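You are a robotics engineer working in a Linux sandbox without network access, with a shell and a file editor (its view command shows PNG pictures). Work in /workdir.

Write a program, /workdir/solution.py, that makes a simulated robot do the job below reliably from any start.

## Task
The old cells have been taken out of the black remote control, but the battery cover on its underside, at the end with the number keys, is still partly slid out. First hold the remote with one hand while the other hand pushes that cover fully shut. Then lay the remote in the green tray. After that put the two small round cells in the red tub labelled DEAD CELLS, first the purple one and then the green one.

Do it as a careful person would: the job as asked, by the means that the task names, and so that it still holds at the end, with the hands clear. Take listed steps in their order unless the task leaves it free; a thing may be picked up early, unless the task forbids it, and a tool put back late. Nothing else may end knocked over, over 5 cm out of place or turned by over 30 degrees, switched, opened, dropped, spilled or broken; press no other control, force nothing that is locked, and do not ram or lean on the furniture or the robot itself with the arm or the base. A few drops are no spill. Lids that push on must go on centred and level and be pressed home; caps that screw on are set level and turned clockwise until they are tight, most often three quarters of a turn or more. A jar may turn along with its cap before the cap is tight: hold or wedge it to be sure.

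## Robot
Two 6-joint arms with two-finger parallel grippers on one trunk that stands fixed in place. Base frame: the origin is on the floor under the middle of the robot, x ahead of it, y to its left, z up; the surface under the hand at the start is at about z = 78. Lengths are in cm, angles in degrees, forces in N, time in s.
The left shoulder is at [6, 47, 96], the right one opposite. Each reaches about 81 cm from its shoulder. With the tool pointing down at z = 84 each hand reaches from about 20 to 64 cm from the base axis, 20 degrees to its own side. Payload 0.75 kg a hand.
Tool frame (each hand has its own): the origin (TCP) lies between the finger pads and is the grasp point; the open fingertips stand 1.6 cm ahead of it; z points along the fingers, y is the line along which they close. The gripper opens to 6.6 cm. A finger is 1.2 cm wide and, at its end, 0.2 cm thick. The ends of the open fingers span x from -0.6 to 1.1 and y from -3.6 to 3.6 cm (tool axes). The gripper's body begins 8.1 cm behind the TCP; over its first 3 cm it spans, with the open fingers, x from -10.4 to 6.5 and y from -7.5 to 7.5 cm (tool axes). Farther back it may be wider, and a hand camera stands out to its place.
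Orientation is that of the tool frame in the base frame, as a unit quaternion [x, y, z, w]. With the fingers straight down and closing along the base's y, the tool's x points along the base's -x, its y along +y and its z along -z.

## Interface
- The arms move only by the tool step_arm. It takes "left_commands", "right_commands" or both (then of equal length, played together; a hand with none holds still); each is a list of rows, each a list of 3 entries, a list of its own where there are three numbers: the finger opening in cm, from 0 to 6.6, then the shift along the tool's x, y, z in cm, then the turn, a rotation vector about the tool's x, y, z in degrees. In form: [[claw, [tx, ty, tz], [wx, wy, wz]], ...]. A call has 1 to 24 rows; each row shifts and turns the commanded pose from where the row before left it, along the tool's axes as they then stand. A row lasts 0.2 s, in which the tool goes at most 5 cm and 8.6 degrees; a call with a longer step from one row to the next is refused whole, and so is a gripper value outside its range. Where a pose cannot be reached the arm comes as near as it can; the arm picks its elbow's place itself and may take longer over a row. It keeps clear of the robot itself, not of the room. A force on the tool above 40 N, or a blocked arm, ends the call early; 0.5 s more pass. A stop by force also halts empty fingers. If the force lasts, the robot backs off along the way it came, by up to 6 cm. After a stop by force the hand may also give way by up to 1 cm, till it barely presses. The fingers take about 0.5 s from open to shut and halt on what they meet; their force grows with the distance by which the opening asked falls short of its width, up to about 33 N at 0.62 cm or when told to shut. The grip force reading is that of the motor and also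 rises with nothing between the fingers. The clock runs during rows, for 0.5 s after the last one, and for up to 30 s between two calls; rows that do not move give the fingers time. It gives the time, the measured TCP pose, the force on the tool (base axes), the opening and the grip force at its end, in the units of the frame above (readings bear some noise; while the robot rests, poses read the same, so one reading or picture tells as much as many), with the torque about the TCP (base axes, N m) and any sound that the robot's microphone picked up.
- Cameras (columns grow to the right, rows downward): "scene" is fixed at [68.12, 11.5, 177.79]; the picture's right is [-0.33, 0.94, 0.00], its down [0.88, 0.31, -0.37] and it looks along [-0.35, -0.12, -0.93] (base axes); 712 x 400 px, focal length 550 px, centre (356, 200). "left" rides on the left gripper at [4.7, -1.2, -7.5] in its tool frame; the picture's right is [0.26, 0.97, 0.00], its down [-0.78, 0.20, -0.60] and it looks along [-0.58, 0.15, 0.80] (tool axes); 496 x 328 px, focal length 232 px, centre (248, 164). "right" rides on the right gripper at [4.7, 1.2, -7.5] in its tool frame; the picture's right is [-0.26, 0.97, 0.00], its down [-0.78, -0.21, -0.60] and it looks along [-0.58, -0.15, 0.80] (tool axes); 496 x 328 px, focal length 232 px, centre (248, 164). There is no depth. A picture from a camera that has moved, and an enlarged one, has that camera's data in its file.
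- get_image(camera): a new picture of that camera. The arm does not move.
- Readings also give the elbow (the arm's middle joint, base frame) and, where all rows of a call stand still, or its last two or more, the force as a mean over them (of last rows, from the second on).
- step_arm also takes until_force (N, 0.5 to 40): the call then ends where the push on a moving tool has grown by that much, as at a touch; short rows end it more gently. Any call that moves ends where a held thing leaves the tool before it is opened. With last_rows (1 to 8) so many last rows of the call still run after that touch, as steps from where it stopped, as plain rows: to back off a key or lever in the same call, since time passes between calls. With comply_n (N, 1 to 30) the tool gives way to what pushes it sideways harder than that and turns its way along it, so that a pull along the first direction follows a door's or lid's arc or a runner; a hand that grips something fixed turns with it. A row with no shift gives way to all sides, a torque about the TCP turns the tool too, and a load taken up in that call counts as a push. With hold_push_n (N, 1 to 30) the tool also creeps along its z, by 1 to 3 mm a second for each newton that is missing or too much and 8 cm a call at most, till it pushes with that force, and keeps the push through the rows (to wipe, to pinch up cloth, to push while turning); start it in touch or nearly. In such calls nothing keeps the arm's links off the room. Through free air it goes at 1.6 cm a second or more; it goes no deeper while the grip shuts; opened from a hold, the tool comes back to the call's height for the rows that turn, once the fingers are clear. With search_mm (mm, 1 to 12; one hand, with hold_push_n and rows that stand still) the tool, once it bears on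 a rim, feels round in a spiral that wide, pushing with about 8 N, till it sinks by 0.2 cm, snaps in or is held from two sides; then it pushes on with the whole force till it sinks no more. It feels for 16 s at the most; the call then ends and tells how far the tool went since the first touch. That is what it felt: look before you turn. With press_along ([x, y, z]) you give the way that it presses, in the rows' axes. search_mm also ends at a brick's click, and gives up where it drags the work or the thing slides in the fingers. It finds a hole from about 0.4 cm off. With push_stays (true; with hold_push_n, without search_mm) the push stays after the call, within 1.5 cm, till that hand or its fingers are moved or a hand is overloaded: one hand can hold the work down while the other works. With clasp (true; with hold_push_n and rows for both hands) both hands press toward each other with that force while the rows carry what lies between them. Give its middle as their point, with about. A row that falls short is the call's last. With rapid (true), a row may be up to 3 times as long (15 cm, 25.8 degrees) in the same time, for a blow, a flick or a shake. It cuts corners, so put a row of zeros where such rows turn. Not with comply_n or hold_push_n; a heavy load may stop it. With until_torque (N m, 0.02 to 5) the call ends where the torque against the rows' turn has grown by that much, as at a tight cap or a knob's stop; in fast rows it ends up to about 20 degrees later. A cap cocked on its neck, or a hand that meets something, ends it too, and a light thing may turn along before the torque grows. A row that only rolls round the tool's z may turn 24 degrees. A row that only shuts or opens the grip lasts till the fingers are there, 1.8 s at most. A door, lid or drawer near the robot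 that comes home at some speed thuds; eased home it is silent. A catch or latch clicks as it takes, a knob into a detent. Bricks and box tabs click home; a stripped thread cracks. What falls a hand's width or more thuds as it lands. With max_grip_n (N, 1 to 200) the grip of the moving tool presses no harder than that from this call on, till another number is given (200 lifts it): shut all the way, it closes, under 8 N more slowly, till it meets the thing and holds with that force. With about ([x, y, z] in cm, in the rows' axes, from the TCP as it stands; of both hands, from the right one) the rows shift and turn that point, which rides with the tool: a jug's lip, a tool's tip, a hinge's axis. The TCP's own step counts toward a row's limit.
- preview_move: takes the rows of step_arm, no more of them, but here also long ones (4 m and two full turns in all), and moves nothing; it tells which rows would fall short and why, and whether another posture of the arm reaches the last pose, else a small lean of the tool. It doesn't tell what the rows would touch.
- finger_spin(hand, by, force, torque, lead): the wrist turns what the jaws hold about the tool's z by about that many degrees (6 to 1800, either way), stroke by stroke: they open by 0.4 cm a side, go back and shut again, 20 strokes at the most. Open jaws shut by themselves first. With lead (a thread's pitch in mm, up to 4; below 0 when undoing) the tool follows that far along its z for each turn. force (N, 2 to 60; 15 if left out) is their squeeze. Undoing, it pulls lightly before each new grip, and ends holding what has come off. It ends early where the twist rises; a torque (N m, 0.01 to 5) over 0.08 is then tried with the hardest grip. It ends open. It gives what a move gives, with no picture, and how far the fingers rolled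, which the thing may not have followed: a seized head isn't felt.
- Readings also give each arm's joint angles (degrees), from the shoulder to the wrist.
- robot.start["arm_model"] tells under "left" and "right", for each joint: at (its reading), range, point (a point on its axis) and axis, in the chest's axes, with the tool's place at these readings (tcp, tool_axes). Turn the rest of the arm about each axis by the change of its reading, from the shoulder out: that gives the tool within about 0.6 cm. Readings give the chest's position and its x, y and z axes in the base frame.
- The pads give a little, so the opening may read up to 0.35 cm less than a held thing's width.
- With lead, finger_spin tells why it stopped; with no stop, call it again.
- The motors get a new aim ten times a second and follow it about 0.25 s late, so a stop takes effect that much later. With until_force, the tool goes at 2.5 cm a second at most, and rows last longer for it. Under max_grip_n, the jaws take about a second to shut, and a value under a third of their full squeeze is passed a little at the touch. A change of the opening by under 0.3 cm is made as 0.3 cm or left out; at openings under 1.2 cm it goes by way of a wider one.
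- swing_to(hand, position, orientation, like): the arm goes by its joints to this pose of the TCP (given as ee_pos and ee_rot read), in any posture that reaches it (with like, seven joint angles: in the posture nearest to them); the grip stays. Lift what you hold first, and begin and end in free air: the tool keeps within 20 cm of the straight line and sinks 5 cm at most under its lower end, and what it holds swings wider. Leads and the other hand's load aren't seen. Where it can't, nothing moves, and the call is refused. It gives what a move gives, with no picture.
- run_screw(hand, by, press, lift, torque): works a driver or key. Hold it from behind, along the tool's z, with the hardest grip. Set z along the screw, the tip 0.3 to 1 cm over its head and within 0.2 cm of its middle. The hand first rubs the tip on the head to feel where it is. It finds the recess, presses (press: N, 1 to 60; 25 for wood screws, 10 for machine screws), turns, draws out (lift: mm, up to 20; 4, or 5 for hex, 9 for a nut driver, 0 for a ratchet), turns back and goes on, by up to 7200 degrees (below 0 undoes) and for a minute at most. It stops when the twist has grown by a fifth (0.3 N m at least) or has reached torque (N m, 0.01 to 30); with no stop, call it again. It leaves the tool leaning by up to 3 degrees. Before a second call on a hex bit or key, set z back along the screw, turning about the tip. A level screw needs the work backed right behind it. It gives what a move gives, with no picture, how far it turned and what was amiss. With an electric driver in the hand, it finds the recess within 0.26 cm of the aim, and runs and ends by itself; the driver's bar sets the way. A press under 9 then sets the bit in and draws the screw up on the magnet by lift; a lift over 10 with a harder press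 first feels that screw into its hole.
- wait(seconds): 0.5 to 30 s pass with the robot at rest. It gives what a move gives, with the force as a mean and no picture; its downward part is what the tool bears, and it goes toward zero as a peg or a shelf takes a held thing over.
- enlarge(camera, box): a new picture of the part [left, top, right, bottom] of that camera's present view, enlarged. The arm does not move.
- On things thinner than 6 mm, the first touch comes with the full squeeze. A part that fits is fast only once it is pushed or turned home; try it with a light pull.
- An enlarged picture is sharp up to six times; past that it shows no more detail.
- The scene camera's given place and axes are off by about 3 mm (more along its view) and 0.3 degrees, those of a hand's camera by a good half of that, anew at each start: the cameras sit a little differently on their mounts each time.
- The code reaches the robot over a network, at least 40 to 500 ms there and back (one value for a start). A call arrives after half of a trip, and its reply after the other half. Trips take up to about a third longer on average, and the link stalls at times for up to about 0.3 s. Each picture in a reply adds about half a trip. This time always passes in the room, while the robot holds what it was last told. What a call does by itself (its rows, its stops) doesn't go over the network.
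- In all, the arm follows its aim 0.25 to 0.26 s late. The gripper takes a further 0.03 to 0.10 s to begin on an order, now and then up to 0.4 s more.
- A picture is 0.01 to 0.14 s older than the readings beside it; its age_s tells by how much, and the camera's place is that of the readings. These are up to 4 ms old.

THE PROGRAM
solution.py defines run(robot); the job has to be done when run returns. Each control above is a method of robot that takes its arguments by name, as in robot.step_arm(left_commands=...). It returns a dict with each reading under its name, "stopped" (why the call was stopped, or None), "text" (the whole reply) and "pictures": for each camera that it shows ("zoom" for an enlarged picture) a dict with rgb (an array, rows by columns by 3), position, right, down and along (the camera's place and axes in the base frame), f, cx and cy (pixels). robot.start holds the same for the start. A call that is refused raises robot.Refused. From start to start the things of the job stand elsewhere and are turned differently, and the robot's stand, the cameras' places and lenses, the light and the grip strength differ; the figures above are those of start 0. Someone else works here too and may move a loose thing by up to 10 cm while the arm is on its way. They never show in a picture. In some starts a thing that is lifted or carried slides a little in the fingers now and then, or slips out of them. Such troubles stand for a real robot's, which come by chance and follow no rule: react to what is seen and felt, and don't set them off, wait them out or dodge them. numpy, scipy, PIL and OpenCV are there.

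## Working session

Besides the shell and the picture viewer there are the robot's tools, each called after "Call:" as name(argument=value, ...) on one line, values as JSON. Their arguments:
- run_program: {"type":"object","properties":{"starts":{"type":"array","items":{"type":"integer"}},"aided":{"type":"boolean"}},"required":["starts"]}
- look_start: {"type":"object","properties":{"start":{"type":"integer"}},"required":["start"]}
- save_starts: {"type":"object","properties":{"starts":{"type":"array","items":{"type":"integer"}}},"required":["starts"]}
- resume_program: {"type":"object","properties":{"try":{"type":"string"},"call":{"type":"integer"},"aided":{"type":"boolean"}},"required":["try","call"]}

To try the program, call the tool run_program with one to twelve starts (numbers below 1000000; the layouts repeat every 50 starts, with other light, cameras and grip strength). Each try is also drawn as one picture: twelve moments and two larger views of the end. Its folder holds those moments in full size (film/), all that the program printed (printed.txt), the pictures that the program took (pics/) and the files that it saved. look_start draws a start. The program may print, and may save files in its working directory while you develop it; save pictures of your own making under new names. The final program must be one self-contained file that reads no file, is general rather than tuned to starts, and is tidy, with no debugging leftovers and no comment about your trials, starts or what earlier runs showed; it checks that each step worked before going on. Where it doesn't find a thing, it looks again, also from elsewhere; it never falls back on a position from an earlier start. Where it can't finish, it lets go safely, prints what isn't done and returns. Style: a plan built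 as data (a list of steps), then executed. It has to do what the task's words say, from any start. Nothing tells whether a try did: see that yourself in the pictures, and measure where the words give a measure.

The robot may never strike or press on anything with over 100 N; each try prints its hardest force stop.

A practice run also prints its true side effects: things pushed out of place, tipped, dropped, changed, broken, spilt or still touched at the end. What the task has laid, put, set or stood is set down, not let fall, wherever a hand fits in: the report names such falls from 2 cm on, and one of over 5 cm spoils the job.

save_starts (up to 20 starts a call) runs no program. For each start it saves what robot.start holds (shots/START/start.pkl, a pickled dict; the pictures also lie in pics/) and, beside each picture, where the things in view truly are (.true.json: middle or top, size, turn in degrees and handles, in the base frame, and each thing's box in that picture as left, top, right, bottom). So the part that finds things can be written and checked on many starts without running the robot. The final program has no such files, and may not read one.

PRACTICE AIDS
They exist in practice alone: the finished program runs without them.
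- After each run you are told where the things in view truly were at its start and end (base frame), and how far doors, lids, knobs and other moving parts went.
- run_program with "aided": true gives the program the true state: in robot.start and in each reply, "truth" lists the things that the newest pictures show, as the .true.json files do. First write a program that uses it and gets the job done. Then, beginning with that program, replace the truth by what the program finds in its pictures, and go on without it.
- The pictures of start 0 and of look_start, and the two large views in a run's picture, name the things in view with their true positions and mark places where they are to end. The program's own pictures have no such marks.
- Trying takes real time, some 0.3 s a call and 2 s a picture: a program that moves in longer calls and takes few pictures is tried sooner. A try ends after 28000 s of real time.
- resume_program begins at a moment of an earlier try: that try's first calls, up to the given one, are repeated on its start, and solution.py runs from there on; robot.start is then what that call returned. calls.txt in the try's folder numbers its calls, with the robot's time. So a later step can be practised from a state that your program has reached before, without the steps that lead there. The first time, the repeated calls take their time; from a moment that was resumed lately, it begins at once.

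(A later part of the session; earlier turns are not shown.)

```bash
cd /workdir && cat src/10_base.py src/20*.py
```

```text
"""Shuts the remote's battery cover, lays the remote in the green tray and puts the two cells in the red tub.

Things are found in the scene camera's pictures. The hands' pictures are matched against those, which tells
where each hand truly is. Lengths are in cm and angles in degrees, in the base frame. PLAN, at the end, lists
the steps.
"""
from collections import namedtuple
from functools import partial
from itertools import product

import cv2
import numpy as np
from scipy.optimize import least_squares
from scipy.spatial.transform import Rotation

TABLE = 78.0
BIN_FLOOR = TABLE + 0.35
UP = np.array([0.0, 0.0, 1.0])


class Trouble(Exception):
    """A step did not work as planned."""


# ---------------------------------------------------------------- geometry

def turn(vector):
    """Rotation matrix of a rotation vector in degrees."""
    return cv2.Rodrigues(np.radians(np.asarray(vector, float)))[0]


def turn_vector(matrix):
    return np.degrees(Rotation.from_matrix(matrix).as_rotvec())


def heading(yaw):
    return np.array([np.cos(np.radians(yaw)), np.sin(np.radians(yaw)), 0.0])


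def yaw_of(vector):
    return float(np.degrees(np.arctan2(vector[1], vector[0])))


def wrap(angle, period=360.0):
    return (angle + period / 2) % period - period / 2


def tool_axes(yaw, pitch=0.0, roll=0.0):
    """Fingers down with the camera's side facing away from yaw, then leant toward yaw and sideways."""
    return turn([0, 0, yaw]) @ turn([roll, 0, 0]) @ turn([0, -pitch, 0]) @ np.diag([-1.0, 1.0, -1.0])


class Place:
    """Where a thing lies: its middle, the direction of its long side and, if it is not level, its lean."""

    def __init__(self, centre, yaw, lean=np.eye(3)):
        self.centre, self.yaw, self.lean = np.array(centre, float), float(yaw), lean
        self.axes = turn([0, 0, yaw]) @ lean

    @classmethod
    def of(cls, centre, axes):
        yaw = yaw_of(axes[:, 0])
        return cls(centre, yaw, turn([0, 0, -yaw]) @ axes)

    def at(self, local):
        return self.centre + np.asarray(local, float) @ self.axes.T

    def local(self, points):
        return (np.asarray(points, float) - self.centre) @ self.axes

    def near(self, other, distance, angle):
        return np.linalg.norm(self.centre - other.centre) < distance and abs(wrap(self.yaw - other.yaw, 180)) < angle


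def box_corners(length, width, z):
    return np.array([[a * length / 2, b * width / 2, z] for a, b in ((1, 1), (1, -1), (-1, -1), (-1, 1))])


# ---------------------------------------------------------------- pictures

class View:
    """A picture with its pinhole camera."""

    def __init__(self, rgb, position, axes, lens):
        self.rgb, self.position, self.axes, self.lens = rgb, position, axes, lens

    @classmethod
    def of(cls, reply):
        picture = next(iter(reply["pictures"].values()))
        axes = np.array([picture["right"], picture["down"], picture["along"]], float).T
        lens = np.array([[picture["f"], 0, picture["cx"] - 0.5], [0, picture["f"], picture["cy"] - 0.5], [0, 0, 1]])
        return cls(np.ascontiguousarray(picture["rgb"], np.uint8), np.array(picture["position"], float),
                   Rotation.from_matrix(axes).as_matrix(), lens)

    def moved(self, pivot, fix):
        """The same picture with the camera shifted by fix[:3] and turned about pivot by fix[3:]."""
        twist = turn(fix[3:])
        return View(self.rgb, pivot + fix[:3] + twist @ (self.position - pivot), twist @ self.axes, self.lens)

    def project(self, points):
        seen = (np.asarray(points, float) - self.position) @ self.axes @ self.lens.T
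        return seen[..., :2] / np.maximum(seen[..., 2:], 1e-3)

    def rays(self, pixels):
        pixels = np.asarray(pixels, float)
        return np.concatenate([pixels, np.ones_like(pixels[..., :1])], -1) @ np.linalg.inv(self.lens).T @ self.axes.T

    def hit(self, pixels, z):
        rays = self.rays(pixels)
        return self.position + rays * (z - self.position[2]) / np.minimum(rays[..., 2:], -1e-3)


class Grid:
    """A flat raster about a place: columns run along its long side, rows across it."""

    def __init__(self, place, length, width, step):
        self.place, self.step = place, step
        self.size = (int(round(length / step)), int(round(width / step)))
        self.middle = (np.array(self.size) - 1) / 2

    def points(self, cells):
        flat = (np.asarray(cells, float) - self.middle) * self.step
        return self.place.at(np.concatenate([flat, np.zeros_like(flat[..., :1])], -1))

    def cells(self, points):
        return self.place.local(points)[..., :2] / self.step + self.middle

    def to_picture(self, view):
        origin, along, across = self.points([[0, 0], [1, 0], [0, 1]])
        return view.lens @ view.axes.T @ np.column_stack([along - origin, across - origin, origin - view.position])

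    def take(self, view, image=None):
        """The picture as seen from straight above, and where it has pixels."""
        image = view.rgb if image is None else image
        matrix, flags = self.to_picture(view), cv2.INTER_LINEAR | cv2.WARP_INVERSE_MAP
        flat = cv2.warpPerspective(image, matrix, self.size, flags=flags, borderMode=cv2.BORDER_REPLICATE)
        seen = cv2.warpPerspective(np.full(image.shape[:2], 255, np.uint8), matrix, self.size, flags=flags) > 250
        row, col = np.ogrid[:self.size[1], :self.size[0]]
        return flat, seen & (matrix[2, 0] * col + matrix[2, 1] * row + matrix[2, 2] > 0)

    def fill(self, image, points, value):
        corners = cv2.convexHull(np.rint(self.cells(points) * 16).astype(np.int32))
        cv2.fillConvexPoly(image, corners, value, cv2.LINE_AA, 4)


def stitch(whole, parts, scale=2.5):
    """One sharp picture out of a whole view and enlarged parts of it."""
    lens = np.array([[scale, 0, (scale - 1) / 2], [0, scale, (scale - 1) / 2], [0, 0, 1]]) @ whole.lens
    base = cv2.resize(whole.rgb, None, fx=scale, fy=scale, interpolation=cv2.INTER_CUBIC).astype(np.float32)
    total, weight = base * 0.01, np.full(base.shape[:2], 0.01, np.float32)
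    for part in parts:
        matrix, size = (lens @ np.linalg.inv(part.lens))[:2], base.shape[1::-1]
        inner = np.zeros(part.rgb.shape[:2], np.uint8)
        inner[2:-2, 2:-2] = 1
        share = cv2.warpAffine(cv2.distanceTransform(inner, cv2.DIST_L1, 3).clip(0, 20), matrix, size)
        image = cv2.warpAffine(part.rgb, matrix, size, flags=cv2.INTER_CUBIC).astype(np.float32)
        gain = np.float32(base[share > 0].mean(0) / image[share > 0].mean(0))
        total += image * gain * share[..., None]
        weight += share
    return View((total / weight[..., None]).clip(0, 255).astype(np.uint8), whole.position, whole.axes, lens)


def detail(image, fine, coarse):
    """The pattern in a picture, free of its brightness and colour cast."""
    level = np.log(image.astype(np.float32) + 20)
    return cv2.GaussianBlur(level, (0, 0), fine) - cv2.GaussianBlur(level, (0, 0), coarse)


def peak(scores):
    """Offset of the best score from the middle, that score, and a matrix for how sharply it is fixed."""
    row, col = np.unravel_index(scores.argmax(), scores.shape)
    if not (0 < row < scores.shape[0] - 1 and 0 < col < scores.shape[1] - 1):
        return None
    n = scores[row - 1:row + 2, col - 1:col + 2].astype(float)
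    slope = np.array([n[1, 2] - n[1, 0], n[2, 1] - n[0, 1]]) / 2
    mixed = (n[2, 2] + n[0, 0] - n[0, 2] - n[2, 0]) / 4
    bend, ways = np.linalg.eigh(-np.array([[n[1, 2] + n[1, 0] - 2 * n[1, 1], mixed],
                                           [mixed, n[2, 1] + n[0, 1] - 2 * n[1, 1]]]))
    bend = bend.clip(1e-3, None)
    offset = np.array([col, row]) - (np.array(scores.shape[::-1]) - 1) / 2
    return offset + (ways @ (ways.T @ slope / bend)).clip(-1, 1), n[1, 1], (ways * np.sqrt((bend / 0.05).clip(0, 1))).T


# ---------------------------------------------------------------- where a hand truly is

class Sheet:
    """A flat, patterned surface as the scene camera saw it."""

    def __init__(self, grid, image, usable):
        self.grid, self.image, self.usable = grid, image, usable.astype(np.float32)

    def patches(self, view, pattern, scale, half, reach):
        """For patches of the surface: their place, their expected pixel and match scores round it."""
        shrink = np.array([[scale, 0, (scale - 1) / 2], [0, scale, (scale - 1) / 2], [0, 0, 1]])
        matrix, size = shrink @ self.grid.to_picture(view), pattern.shape[1::-1]
        image = cv2.warpPerspective(self.image, matrix, size, borderMode=cv2.BORDER_REPLICATE)
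        usable = cv2.blur(cv2.warpPerspective(self.usable, matrix, size), (2 * half + 1,) * 2)
        expected = detail(image, 0.8, 6 * scale + 1)
        padded = cv2.copyMakeBorder(pattern, reach, reach, reach, reach, cv2.BORDER_CONSTANT, value=0)
        for row in range(half, size[1] - half, half):
            for col in range(half, size[0] - half, half):
                if usable[row, col] < 0.85:
                    continue
                pixel = (np.array([col, row]) + 0.5) / scale - 0.5
                cell = np.linalg.solve(matrix, [col, row, 1])
                point = self.grid.points(cell[:2] / cell[2])
                ray = (point - view.position) @ self.grid.place.axes
                patch = expected[row - half:row + half + 1, col - half:col + half + 1]
                if cell[2] > 0 and ray[2] < -0.3 * np.linalg.norm(ray) and patch.std() > 0.015:
                    window = padded[row - half:row + half + 1 + 2 * reach, col - half:col + half + 1 + 2 * reach]
                    yield point, pixel, cv2.matchTemplate(window, patch, cv2.TM_CCOEFF_NORMED)


def cloth_sheet(scene):
    grid = Grid(Place([52, 0, TABLE], 0), 76, 130, 0.1)
    image, seen = grid.take(scene)
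    smooth = cv2.blur(image, (15, 15)).astype(np.float32)
    return Sheet(grid, image, seen & (smooth[..., 2] > 1.15 * smooth[..., 0] + 5))


def register(view, pivot, sheets, guess):
    """The fix that brings a hand's picture onto the sheets, and how many patches of each sheet agree with it."""
    small = cv2.resize(view.rgb, None, fx=0.5, fy=0.5, interpolation=cv2.INTER_AREA)
    pattern = {0.5: detail(small, 0.8, 4), 1: detail(view.rgb, 0.8, 7)}

    def polish(fix, scale, half, reach):
        found = []
        for index, sheet in enumerate(sheets):
            for point, pixel, scores in sheet.patches(view.moved(pivot, fix), pattern[scale], scale, half, reach):
                best = peak(scores)
                if best is not None and best[1] > 0.6:
                    found.append((index, point, pixel + best[0] / scale, best[2]))
        if len(found) < 6:
            return fix, np.zeros(len(sheets), int)
        index, points, pixels, weights = (np.array(column) for column in zip(*found))

        def miss(trial):
            return np.einsum("nij,nj->ni", weights, view.moved(pivot, trial).project(points) - pixels)

        fix = least_squares(lambda trial: np.r_[miss(trial).ravel(), (trial - guess) / [1, 1, 1, 6, 6, 6]], fix,
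                            loss="cauchy", f_scale=0.7 / scale, max_nfev=25).x
        return fix, np.bincount(index[np.linalg.norm(miss(fix), axis=1) < 1.2 / scale], minlength=len(sheets))

    reach, rough, origin = 26, view.moved(pivot, guess), pivot + guess[:3]
    patches = [patch for sheet in sheets for patch in sheet.patches(rough, pattern[0.5], 0.5, 11, reach)]
    if len(patches) < 6:
        return guess, np.zeros(len(sheets), int)
    steps = np.arange(-9.0, 9.5)
    turns = np.stack(np.meshgrid(steps, steps, steps), -1).reshape(-1, 3)
    twists = Rotation.from_rotvec(np.radians(turns)).as_matrix()
    votes = np.zeros(len(turns))
    for point, pixel, scores in patches:
        seen = ((point - origin) @ twists + origin - rough.position) @ rough.axes @ rough.lens.T
        shifts = np.rint((seen[:, :2] / seen[:, 2:] - pixel) / 2).astype(int)
        col, row = (shifts + reach + 1).clip(0, 2 * reach + 2).T
        votes += np.pad(cv2.dilate(scores, np.ones((5, 5))), 1).clip(0.2, None)[row, col] ** 2
    starts = [guess]
    for _ in range(3):
        best = votes.argmax()
        starts.append(np.r_[guess[:3], turn_vector(twists[best] @ turn(guess[3:]))])
        votes[np.abs(turns - turns[best]).max(1) < 3.5] = 0
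    results = [polish(polish(start, 0.5, 11, 7)[0], 0.5, 11, 4) for start in starts]
    return polish(max(results, key=lambda result: result[1].sum())[0], 1, 18, 5)
```

```bash
cd /workdir && cat src/30*.py src/40*.py
```

```text
# ---------------------------------------------------------------- finding the remote

# The remote's place is the middle of its top, and its yaw points to the end with the cover.
REMOTE_LENGTH, REMOTE_WIDTH, REMOTE_HEIGHT = 20.6, 5.0, 1.6
REMOTE_STAND = 8.7      # the height of the boxes that it lies on
REMOTE_RESTS = np.array([TABLE + REMOTE_STAND, BIN_FLOOR]) + REMOTE_HEIGHT
COVER_WIDTH = 2.3
COVER_FLUSH = 0.3       # a cover that stands out less than this looks shut
KEYS = -6.78            # the middle of the white keys, along the remote


def on_stand(remote):
    return abs(remote.centre[2] - REMOTE_RESTS[0]) < 0.1


def remote_drawing(grid, place, camera):
    """The remote from above: a dark bar with twelve white keys and four coloured ones."""
    image = np.full(grid.size[::-1], 150, np.uint8)
    top = place.at(box_corners(REMOTE_LENGTH, REMOTE_WIDTH, 0))
    depth = camera[2] - place.centre[2]
    foot = camera + (top - camera) * depth / (depth + 0.8 * REMOTE_HEIGHT)
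    grid.fill(image, np.vstack([top, foot]), 50)
    for along in KEYS + 0.95 * np.arange(-1.5, 2):
        for across in (-1.5, 0, 1.5):
            grid.fill(image, place.at(box_corners(0.68, 1.25, 0) + [along, across, 0]), 220)
    for across in (-1.72, -0.57, 0.57, 1.72):
        grid.fill(image, place.at(box_corners(0.42, 0.85, 0) + [-4.3, across, 0]), 200)
    grid.fill(image, place.at(box_corners(0.9, 0.9, 0) + [-1.95, 0, 0]), 140)
    return image


def brightness(rgb):
    """A grey picture in which only what is black stays dark."""
    return cv2.addWeighted(rgb.max(2), 1, np.ptp(rgb, axis=2), 1.5, 0)


def match_remote(view, image, draw, places, part, reach, step, spread):
    """Matches (score, place) of a part of a drawing within reach of each of these places, best first."""
    (middle, length, width), edge, matches = part, int(round(2 / step)), []
    fine = max(0.8, 0.08 / step)
    for place in places:
        window = Place.of(place.at([middle, 0, 0]), place.axes)
        drawing = draw(Grid(window, length + 4, width + 4, step), place, view.position)
        grid = Grid(window, length + 2 * reach, width + 2 * reach, step)
        scores = cv2.matchTemplate(detail(grid.take(view, image)[0], fine, spread / step),
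                                   detail(drawing, fine, spread / step)[edge:-edge, edge:-edge], cv2.TM_CCOEFF_NORMED)
        for _ in range(4 if reach > 10 else 1):
            found = peak(scores)
            if found is not None:
                shift = grid.points(grid.middle + found[0]) - window.centre
                matches.append((found[1], Place.of(place.centre + shift, place.axes)))
            cv2.circle(scores, cv2.minMaxLoc(scores)[3], int(6 / step), 0, -1)
    return sorted(matches, key=lambda match: -match[0]) or [(0, places[0])]


def distinct(matches, count):
    """The places of the first few matches that lie apart from each other."""
    places = []
    for _, place in matches:
        if len(places) < count and all(np.linalg.norm(place.centre - other.centre) > 4 for other in places):
            places.append(place)
    return places


def find_remote(view):
    """The place of the remote if it lies level, or None."""
    image, best = brightness(view.rgb), (0, None)
    blurred = cv2.GaussianBlur(image, (0, 0), 1)
    half, keys, whole = (-5, 12.5, 7.5), (KEYS + 0.3, 7, 4.4), (0, REMOTE_LENGTH + 2, REMOTE_WIDTH + 2.5)
    stages = ((whole, np.arange(-6, 6.1, 1), 1.5, 0.6),
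              (keys, [0], 1.5, 2),
              (whole, np.arange(-0.8, 0.9, 0.2), 0.35, 0.6))
    for z in REMOTE_RESTS:
        around = [Place([46, 10, z], yaw) for yaw in range(0, 360, 4)]
        for place in distinct(match_remote(view, blurred, remote_drawing, around, half, 38, 0.2, 2), 10):
            scores = []
            for part, angles, reach, spread in stages:
                turned = [Place(place.centre, place.yaw + angle) for angle in angles]
                score, place = match_remote(view, image, remote_drawing, turned, part, reach, 0.07, spread)[0]
                scores.append(score)
            best = max(best, (np.mean(scores[1:]), place), key=lambda match: match[0])
    return best[1] if best[0] > 0.54 else None


class Likeness:
    """The remote's top as it was first seen, to know it again wherever it lies."""

    def __init__(self, view, remote):
        grid = self.grid(remote)
        inside = np.zeros(grid.size[::-1], np.uint8)
        grid.fill(inside, remote.at(box_corners(REMOTE_LENGTH, REMOTE_WIDTH, 0)), 255)
        self.image, seen = grid.take(view)
        self.usable = seen & (inside > 127)
        self.grey = cv2.GaussianBlur(brightness(self.image), (0, 0), 1)

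    @staticmethod
    def grid(remote):
        return Grid(remote, REMOTE_LENGTH + 3, REMOTE_WIDTH + 3, 0.05)

    def sheet(self, remote):
        return Sheet(self.grid(remote), self.image, self.usable)

    def draw(self, grid, place, _):
        corners = np.float32([[0, 0], [100, 0], [0, 100]])
        matrix = cv2.getAffineTransform(np.float32(self.grid(place).cells(grid.points(corners))), corners)
        return cv2.warpAffine(self.grey, matrix, grid.size, borderMode=cv2.BORDER_REPLICATE)

    def find(self, view, spots):
        """The remote's place near one of these spots, level or propped up at one end; or None."""
        match = partial(match_remote, view, cv2.GaussianBlur(brightness(view.rgb), (0, 0), 0.7), self.draw)
        half, whole = (-4.5, 10, REMOTE_WIDTH), (0, REMOTE_LENGTH - 0.4, REMOTE_WIDTH - 0.4)

        def resting(spot, yaws, tilts):
            rests = [(REMOTE_RESTS[1] + REMOTE_LENGTH / 2 * abs(np.sin(np.radians(tilt))), tilt) for tilt in tilts]
            return [Place(view.hit(view.project(spot), z), yaw, turn([0, tilt, 0]))
                    for z, tilt in rests + [(REMOTE_RESTS[0], 0)] for yaw in yaws]

        def settle(place):
            place = match(resting(place.centre, place.yaw + np.arange(-6, 7, 2), np.arange(-33, 34, 1.5)),
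                          whole, 2, 0.14, 0.6)[0][1]
            tilt, nudges = turn_vector(place.lean)[1], np.linspace(-1, 1, 7)
            tilts = tilt + nudges if abs(tilt) > 4 else [0]
            return match(resting(place.centre, place.yaw + 1.2 * nudges, tilts), whole, 1, 0.08, 0.6)[0]

        around = [place for spot in spots for place in resting(spot, range(0, 360, 6), range(-26, 27, 13))]
        score, place = max(map(settle, distinct(match(around, half, 16, 0.16, 1), 5)), key=lambda fit: fit[0])
        return place if score > 0.64 else None


def cover_out(view, remote):
    """How far the cover stands out and where its edge's middle is, from the outline against the cloth; or None."""
    grid = Grid(Place(remote.at([REMOTE_LENGTH / 2 + 1.5, 0, 0.05 - REMOTE_HEIGHT]), remote.yaw), 7.0, 7.0, 0.03)
    image, seen = grid.take(view)
    blueness = cv2.GaussianBlur(image[..., 2] - image[..., 0].astype(np.float32), (0, 0), 1.2)
    dark, blue = np.percentile(blueness, [10, 90])
    cloth = ((blueness - dark) / max(blue - dark, 30) * 3 - 0.75).clip(0, 1) * seen
    rise = cv2.filter2D(cloth, -1, np.sign(np.arange(-12, 13))[None] / 12, borderType=cv2.BORDER_REPLICATE)
    across = (np.arange(grid.size[1]) - grid.middle[1]) * grid.step
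    fits = []
    for middle in np.arange(-1.5, 1.51, 0.05):
        off = np.abs(across - middle) - COVER_WIDTH / 2
        cover, body = rise[off < 0], rise[(off > 0) & (off < 0.7)]
        fits.append((cover.sum(0).max() + body.sum(0).max(), middle, cover.mean(0), body.mean(0)))
    _, middle, cover, body = max(fits, key=lambda fit: fit[0])
    if min(cover.max(), body.max()) < 0.35:
        return None
    edge = grid.points([cover.argmax(), grid.middle[1] + middle / grid.step])
    return (cover.argmax() - body.argmax()) * grid.step, edge


# ---------------------------------------------------------------- finding the tray, the tub and the cells

# hue from, hue to, least saturation
COLOURS = {"cloth": (190, 245, 0.3), "tray": (85, 165, 0.18), "tub": (-6, 20, 0.4),
           "purple": (300, 352, 0.27), "green": (98, 172, 0.27)}
# length, width, height
BINS = {"tray": (26.0, 20.0, 4.0), "tub": (11.0, 9.0, 6.0)}
CELLS = {"purple", "green"}
CELL_LENGTH, CELL_RADIUS, CELL_CAP = 4.4, 0.52, 1.05
CELL_SIZE = (CELL_LENGTH, 2 * CELL_RADIUS, 2 * CELL_RADIUS)


def colour_mask(rgb, name, glossy=False):
    """Where a picture has this colour. With glossy, also where a sheen makes it paler and tints it."""
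    low, high, saturation = COLOURS[name] + glossy * np.array([-10, 10 + 12 * (name == "purple"), -0.14])
    hsv = cv2.cvtColor(cv2.GaussianBlur(rgb.astype(np.float32) / 255, (0, 0), 0.7), cv2.COLOR_RGB2HSV)
    return ((hsv[..., 0] - low) % 360 < high - low) & (hsv[..., 1] > saturation) & (hsv[..., 2] > 0.12)


def bin_outline(name, place, camera):
    """The outline that a tray or tub shows to a camera, carried to the height of its rim."""
    length, width, height = BINS[name]
    rim = place.at(np.vstack([box_corners(length, width - 1, 0), box_corners(length - 1, width, 0)]))
    foot = rim - height * UP
    return np.vstack([rim, camera + (foot - camera) * (camera[2] - rim[0, 2]) / (camera[2] - foot[0, 2])])


def find_bin(views, name, near, reach):
    """The place of the rim of the tray or tub within reach of near, or None. Parts of it may be hidden."""
    length, width, height = BINS[name]
    signs = [colour_mask(view.rgb, name).astype(np.float32) - colour_mask(view.rgb, "cloth") for view in views]
    place, score = Place([near[0], near[1], TABLE + height], 0), 0
    stages = ((np.arange(0, 180, 6), reach, 0.4), (np.arange(-90, 90, 6), 2.5, 0.2), (np.arange(-5, 6), 1.2, 0.1))
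    for angles, reach, step in stages:
        found, margin = [], 2 * (1.0 + 0.8 * height)
        for yaw in place.yaw + angles:
            trial, total = Place(place.centre, yaw), 0
            small = Grid(trial, length + margin, width + margin, step)
            large = Grid(trial, length + margin + 2 * reach, width + margin + 2 * reach, step)
            for view, sign in zip(views, signs):
                inside = np.zeros(small.size[::-1], np.uint8)
                small.fill(inside, bin_outline(name, trial, view.position), 255)
                ring = cv2.dilate(inside, np.ones((2 * int(1.0 / step) + 1,) * 2, np.uint8))
                flat, seen = large.take(view, sign)
                total = total + cv2.matchTemplate(flat * seen, (2 * np.float32(inside) - ring) / 255, cv2.TM_CCORR)
            row, col = np.unravel_index(total.argmax(), total.shape)
            offset = np.array([col, row]) - (np.array(total.shape[::-1]) - 1) / 2
            found.append((total.max() * step ** 2, Place(large.points(large.middle + offset), yaw)))
        score, place = max(found, key=lambda match: match[0])
    return place if score > 0.45 * length * width else None


def outline_shape(outline):
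    """The middle, direction and size (length and width) of a level outline."""
    m = cv2.moments(np.float32(outline[:, :2] - outline[0, :2]))
    spread, ways = np.linalg.eigh(np.array([[m["mu20"], m["mu11"]], [m["mu11"], m["mu02"]]]) / m["m00"])
    return outline[0] + [m["m10"] / m["m00"], m["m01"] / m["m00"], 0], yaw_of(ways[:, 1]), np.sqrt(12 * spread[::-1])


def along_cell(cell):
    return cell.at(np.outer(np.linspace(-0.5, 0.5, 7), [CELL_LENGTH, 0, 0]))


def barrel_outline(cell, view):
    """The outline that a cell's coloured barrel shows to a camera, carried to the height of its axis."""
    axis, angles = heading(cell.yaw), np.radians(np.arange(-90, 91, 15))[:, None]
    side = np.cross(axis, view.position - cell.centre)
    side /= np.linalg.norm(side)
    arc = CELL_RADIUS * (np.cos(angles) * np.cross(side, axis) + np.sin(angles) * side)
    ends = cell.at([[0.15 - CELL_LENGTH / 2, 0, 0], [CELL_LENGTH / 2 - CELL_CAP, 0, 0]])
    return view.hit(view.project(np.vstack([ends[0] + arc, ends[1] + arc[::-1]])), cell.centre[2])


def match_cells(view, colour, near, reach, floor, glossy):
    """Matches (misfit, place) of cells of this colour within reach of near. Their yaw points to the pale cap."""
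    grid = Grid(Place([near[0], near[1], floor + CELL_RADIUS], 0), 2 * reach, 2 * reach, 0.05)
    share, seen = grid.take(view, np.uint8(colour_mask(view.rgb, colour, glossy)) * 255)
    bridge = np.ones((15, 15) if glossy else (7, 7), np.uint8)
    blobs = cv2.morphologyEx(np.uint8((share > 127) & seen), cv2.MORPH_CLOSE, bridge)
    blobs = cv2.morphologyEx(blobs, cv2.MORPH_OPEN, cv2.getStructuringElement(cv2.MORPH_ELLIPSE, (7, 7)))
    for contour in cv2.findContours(blobs, cv2.RETR_EXTERNAL, cv2.CHAIN_APPROX_NONE)[0]:
        if not 1.2 < cv2.contourArea(contour) * grid.step ** 2 < 12:
            continue
        middle, direction, size = outline_shape(grid.points(contour[:, 0]))
        beyond = heading(direction) * (size[0] / 2 + 0.5)
        ends = [Grid(Place(middle + sign * beyond, direction), 0.6, 0.6, 0.1).take(view)[0] for sign in (1, -1)]
        paleness = [end[..., :2].min(2).mean() for end in ends]
        cell = Place(middle, direction if paleness[0] > paleness[1] else direction + 180)
        for _ in range(8):
            drawn = outline_shape(barrel_outline(cell, view))
            cell = Place(cell.centre + middle - drawn[0], cell.yaw + 0.8 * wrap(direction - drawn[1], 180))
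        misfit = np.abs(np.log(size / drawn[2])) / [0.3, 0.6]
        around = np.zeros_like(share)
        grid.fill(around, cell.at(box_corners(CELL_LENGTH + 3, 4.5, 0)), 1)
        grid.fill(around, cell.at(box_corners(CELL_LENGTH + 0.6, 2.0, 0)), 0)
        barrel = Grid(Place(middle, direction), 2.4, 0.6, 0.1).take(view)[0]
        alone, vivid = (share[around > 0] > 127).mean() < 0.08, np.ptp(barrel, axis=2).mean() > 24
        if misfit.max() < 1 and alone and vivid and np.linalg.norm(cell.centre[:2] - near[:2]) < reach:
            yield misfit.sum() + 2 * (max(paleness) < 0.9 * barrel.max(2).mean()), cell


def find_cell(view, colour, near, reach, floor=TABLE, close_up=False):
    """The place of the likeliest cell of this colour within reach of near, or None."""
    matches = [match for glossy in {False, close_up} for match in match_cells(view, colour, near, reach, floor, glossy)]
    return min(matches, key=lambda match: match[0], default=(0, None))[1]


def cell_in_tub(view, colour, tub):
    """Points of a cell of this colour that show through the tub's opening, in the tub's frame; or None."""
    length, width, _ = BINS["tub"]
    cell = find_cell(view, colour, tub.centre, length / 2, BIN_FLOOR)
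    if cell and (np.abs(tub.local(cell.centre)[:2]) < [length / 2, width / 2]).all():
        return tub.local(along_cell(cell))
    grid = Grid(tub, length - 1, width - 1, 0.05)
    share, seen = grid.take(view, np.uint8(colour_mask(view.rgb, colour)) * 255)
    blob = np.argwhere(cv2.morphologyEx(np.uint8((share > 127) & seen), cv2.MORPH_OPEN, np.ones((5, 5), np.uint8)))
    if len(blob) * grid.step ** 2 < 0.3:
        return None
    return tub.local(view.hit(view.project(grid.points(blob[::len(blob) // 7, ::-1])), BIN_FLOOR + CELL_RADIUS))
```

```bash
cd /workdir && cat src/50*.py src/70*.py
```

```text
# ---------------------------------------------------------------- moving an arm

JOINTS = [0, 1, 3, 4, 5, 6]
PLAY = np.array([0.16, 1.18, 0.48, 0.22, 0.27, 0.2])    # how far friction keeps each joint behind its command
OPEN = 6.6


class Chain:
    """The kinematics of one arm."""

    def __init__(self, start, side):
        model, chest = start["arm_model"][side], np.array(start["chest position"], float)
        self.rest, self.limits = np.array(model["at"])[JOINTS], np.array(model["range"])[JOINTS]
        self.points = np.array(model["point"])[JOINTS] + chest
        self.axes = np.array(model["axis"])[JOINTS]
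        self.axes /= np.linalg.norm(self.axes, axis=1, keepdims=True)
        self.tcp = np.array(model["tcp"]) + chest
        self.tool = Rotation.from_matrix(np.array(model["tool_axes"]).T).as_matrix()
        self.shoulder = self.points[1]

    def spare(self, angles):
        """How far the joints are from their limits, at the least."""
        return np.minimum(angles - self.limits[:, 0], self.limits[:, 1] - angles).min()

    def forward(self, angles):
        """The TCP, the tool's axes and the Jacobian."""
        rotation, shift, axes, points = np.eye(3), np.zeros(3), [], []
        for axis, point, angle in zip(self.axes, self.points, angles - self.rest):
            axes.append(rotation @ axis)
            points.append(rotation @ point + shift)
            rotation = rotation @ turn(axis * angle)
            shift = points[-1] - rotation @ point
        tcp = rotation @ self.tcp + shift
        jacobian = np.vstack([np.radians(np.cross(axes, tcp - np.array(points))).T, np.array(axes).T])
        return tcp, rotation @ self.tool, jacobian

    def inverse(self, position, axes, angles):
        angles = np.array(angles, float)
        for _ in range(40):
            tcp, tool, jacobian = self.forward(angles)
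            error = np.r_[position - tcp, turn_vector(axes @ tool.T)]
            if np.abs(error).max() < 2e-3:
                return angles
            step = np.linalg.solve(jacobian.T @ jacobian + 1e-5 * np.eye(6), jacobian.T @ error)
            angles += step * min(1, 15 / np.abs(step).max())
        return None


class Arm:
    """Moves a hand in true poses: it makes up for the joints' friction and for what the readings are off."""

    def __init__(self, robot, side):
        self.robot, self.side = robot, side
        self.chain = Chain(robot.start, side)
        self.claw = OPEN
        self.lead = np.zeros(6)                             # commanded less measured joint angles
        self.offset = np.zeros(6)                           # true less measured joint angles
        self.shift, self.twist = np.zeros(3), np.eye(3)     # what the offsets leave unexplained
        self.note(robot.start)
        self.aim = self.angles

    def note(self, reply):
        self.reply = reply
        self.read_position = np.array(reply[self.side + "_ee_pos"], float)
        self.read_axes = Rotation.from_quat(reply[self.side + "_ee_rot"]).as_matrix()
        self.width, self.heard_click = reply[self.side + "_width"], "click" in str(reply.get("heard"))
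        rough = np.array(reply[self.side + "_joint angles"], float)[JOINTS]
        fine = self.chain.inverse(self.read_position, self.read_axes, rough)
        self.angles = rough if fine is None else fine

    def follow(self, reply):
        """Takes readings from a call that did not command this arm."""
        command = self.angles + self.lead
        self.note(reply)
        self.lead = command - self.angles

    @property
    def position(self):
        return self.chain.forward(self.angles + self.offset)[0] + self.shift

    @property
    def axes(self):
        return self.chain.forward(self.angles + self.offset)[1] @ self.twist

    def solve(self, position, axes, near=None):
        """Joint angles for a true pose, or None where the arm cannot take it."""
        position, axes = position - self.shift, axes @ self.twist.T
        wrist = position - 20 * axes[:, 2] - self.chain.shoulder
        if np.linalg.norm(wrist) > 60.2:
            return None
        if near is None:
            sign, bearing = -self.chain.axes[0][2], yaw_of(wrist)
            near = np.array([-sign * bearing, 30, 70, 0, 65, sign * wrap(yaw_of(axes[:, 1]) - 90 - bearing)])
        angles = self.chain.inverse(position, axes, near + self.offset)
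        return None if angles is None or self.chain.spare(angles - self.offset) < 1.8 else angles - self.offset

    def reach(self, position, axes, near=None):
        angles = self.solve(position, axes, near)
        if angles is None:
            raise Trouble(f"the {self.side} hand cannot reach there")
        return angles

    def shares(self, angles, pace):
        """How far along the way to these joint angles each row ends: about pace cm a row, easing in and out."""
        distance = np.linalg.norm(self.chain.forward(angles)[0] - self.read_position)
        count = int(np.ceil(1.4 * max(distance / pace, np.abs(angles - self.angles).max() / (2 * pace), 1)))
        return (1 - np.cos(np.linspace(0, np.pi, count + 1)[1:])) / 2

    def line(self, position, axes=None, pace=2.0, **options):
        """Moves straight to a pose."""
        start, start_axes, path = self.position, self.axes, [self.angles]
        axes = start_axes if axes is None else axes
        change = turn_vector(start_axes.T @ axes)
        for share in self.shares(self.reach(position, axes, self.angles), pace):
            path.append(self.reach(start + share * (position - start), start_axes @ turn(share * change), path[-1]))
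        self.play(path, **options)

    def swing(self, angles, pace=4.0, **options):
        """Moves by the joints."""
        path = [self.angles + share * (angles - self.angles) for share in self.shares(angles, pace)]
        self.play([self.angles] + path, **options)

    def play(self, path, claw=None, touch=False, rest=1, **options):
        """Runs along joint angles. With touch, something may hold the hand back at the very end."""
        self.claw = self.claw if claw is None else float(claw)
        lead, turning, commands = self.lead.copy(), path[0].copy(), [path[0] + self.lead]
        for angles in path[1:]:
            moving = np.abs(angles - turning) > 0.08
            lead = np.where(moving, np.sign(angles - turning) * PLAY, lead.clip(-PLAY, PLAY))
            turning = np.where(moving, angles, turning)
            commands.append(angles + lead)
        stopped = self.send(commands, rest, **options)
        self.aim, self.lead = path[-1], commands[-1] - self.angles
        if stopped:
            self.lead = np.zeros(6)
            raise Trouble(stopped)
        if not touch:
            moved = np.abs(self.angles - path[0]) > 0.3
            self.lead = np.where(moved, lead, self.lead.clip(-PLAY, PLAY))

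    def press(self, position, axes):
        """Takes the command one step on toward a pose, whatever holds the hand back."""
        angles, command = self.reach(position, axes, self.angles), self.angles + self.lead
        aim = angles + np.sign(angles - self.aim) * PLAY
        stopped = self.send([command, aim], 1)
        self.aim, self.lead = angles, (np.zeros(6) if stopped else aim - self.angles)
        return stopped

    def send(self, commands, rest, **options):
        """Sends commanded joint angles as rows. Returns why they were cut short, if they were."""
        rows, poses = [], [self.chain.forward(angles)[:2] for angles in commands]
        for (start, axes), (end, end_axes) in zip(poses, poses[1:]):
            change = turn_vector(axes.T @ end_axes)
            count = int(np.ceil(max(np.linalg.norm(end - start) / 4.8, np.linalg.norm(change) / 8.4, 1e-6)))
            for index in range(count):
                shift = (axes @ turn(change * index / count)).T @ (end - start) / count
                rows.append([self.claw, shift.tolist(), (change / count).tolist()])
        rows += [[self.claw, [0, 0, 0], [0, 0, 0]]] * rest
        for first in range(0, len(rows), 24):
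            self.note(self.robot.step_arm(**{self.side + "_commands": rows[first:first + 24]}, **options))
            if self.reply["stopped"] or "out of reach" in self.reply["text"]:
                return self.reply["stopped"] or "out of reach"
        return None

    def grip(self, claw, rest=4, **options):
        self.claw = float(claw)
        command = self.angles + self.lead
        stopped = self.send([command], rest, **options)
        self.lead = command - self.angles
        return stopped

    def look(self, sheets):
        """Takes a picture and learns the hand's true pose from it. Returns it with the patches that agreed."""
        view = View.of(self.robot.get_image(camera=self.side))
        guess = np.r_[self.position - self.read_position, turn_vector(self.axes @ self.read_axes.T)]
        fix, agreed = register(view, self.read_position, sheets, guess)
        if agreed.sum() < 10 or np.linalg.norm(fix[:3] - guess[:3]) > 4 or np.linalg.norm(fix[3:]) > 16:
            return view.moved(self.read_position, guess), agreed * 0
        weights, prior = np.array([2.5, 2.5, 2.5, 1, 1, 1]), np.diag([0.5, 0.5, 0.5, 0.25, 0.25, 0.25])
        jacobian = self.chain.forward(self.angles)[2] * weights[:, None]
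        self.offset = np.linalg.solve(jacobian.T @ jacobian + prior ** 2, jacobian.T @ (weights * fix))
        tcp, tool, _ = self.chain.forward(self.angles + self.offset)
        self.shift, self.twist = self.read_position + fix[:3] - tcp, tool.T @ turn(fix[3:]) @ self.read_axes
        return view.moved(self.read_position, fix), agreed


# ---------------------------------------------------------------- the plan

TRIES = 5
Step = namedtuple("Step", "name actions check")


def table_is_seen(job):
    return job.cloth is not None


def cell_step(colour):
    pick, put, check = (partial(action, colour=colour) for action in (pick_cell, put_cell, cell_is_in_tub))
    return Step(f"put the {colour} cell in the tub", [pick, put, Job.survey], check)


PLAN = [
    Step("look over the table", [Job.survey], table_is_seen),
    Step("shut the battery cover", [hold_remote, push_cover, clear_right_hand], cover_is_shut),
    Step("lay the remote in the green tray", [hold_remote, lay_remote, Job.survey], remote_is_in_tray),
    cell_step("purple"),
    cell_step("green"),
]


def attempt(job, name, actions):
    """Runs actions up to the first that goes wrong. Returns whether all ran, and what the last one gave."""
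    try:
        return True, [action(job) for action in actions][-1]
    except Exception as trouble:
        print(f"While trying to {name}: {trouble}")
        return False, None


def carry_out(job, step):
    """Repeats a step until its check is passed, from a fresh look after any trouble."""
    for _ in range(TRIES):
        if not attempt(job, step.name, step.actions)[0]:
            attempt(job, "start afresh", [Job.withdraw, Job.survey])
        if attempt(job, step.name, [step.check])[1]:
            return True
    return False


def run(robot):
    job, left_to_do = Job(robot), list(PLAN)
    while left_to_do and carry_out(job, left_to_do[0]):
        left_to_do.pop(0)
    attempt(job, "take the hands away", [Job.withdraw])
    print("Not done: " + "; ".join(step.name for step in left_to_do) if left_to_do else "All done.")
```

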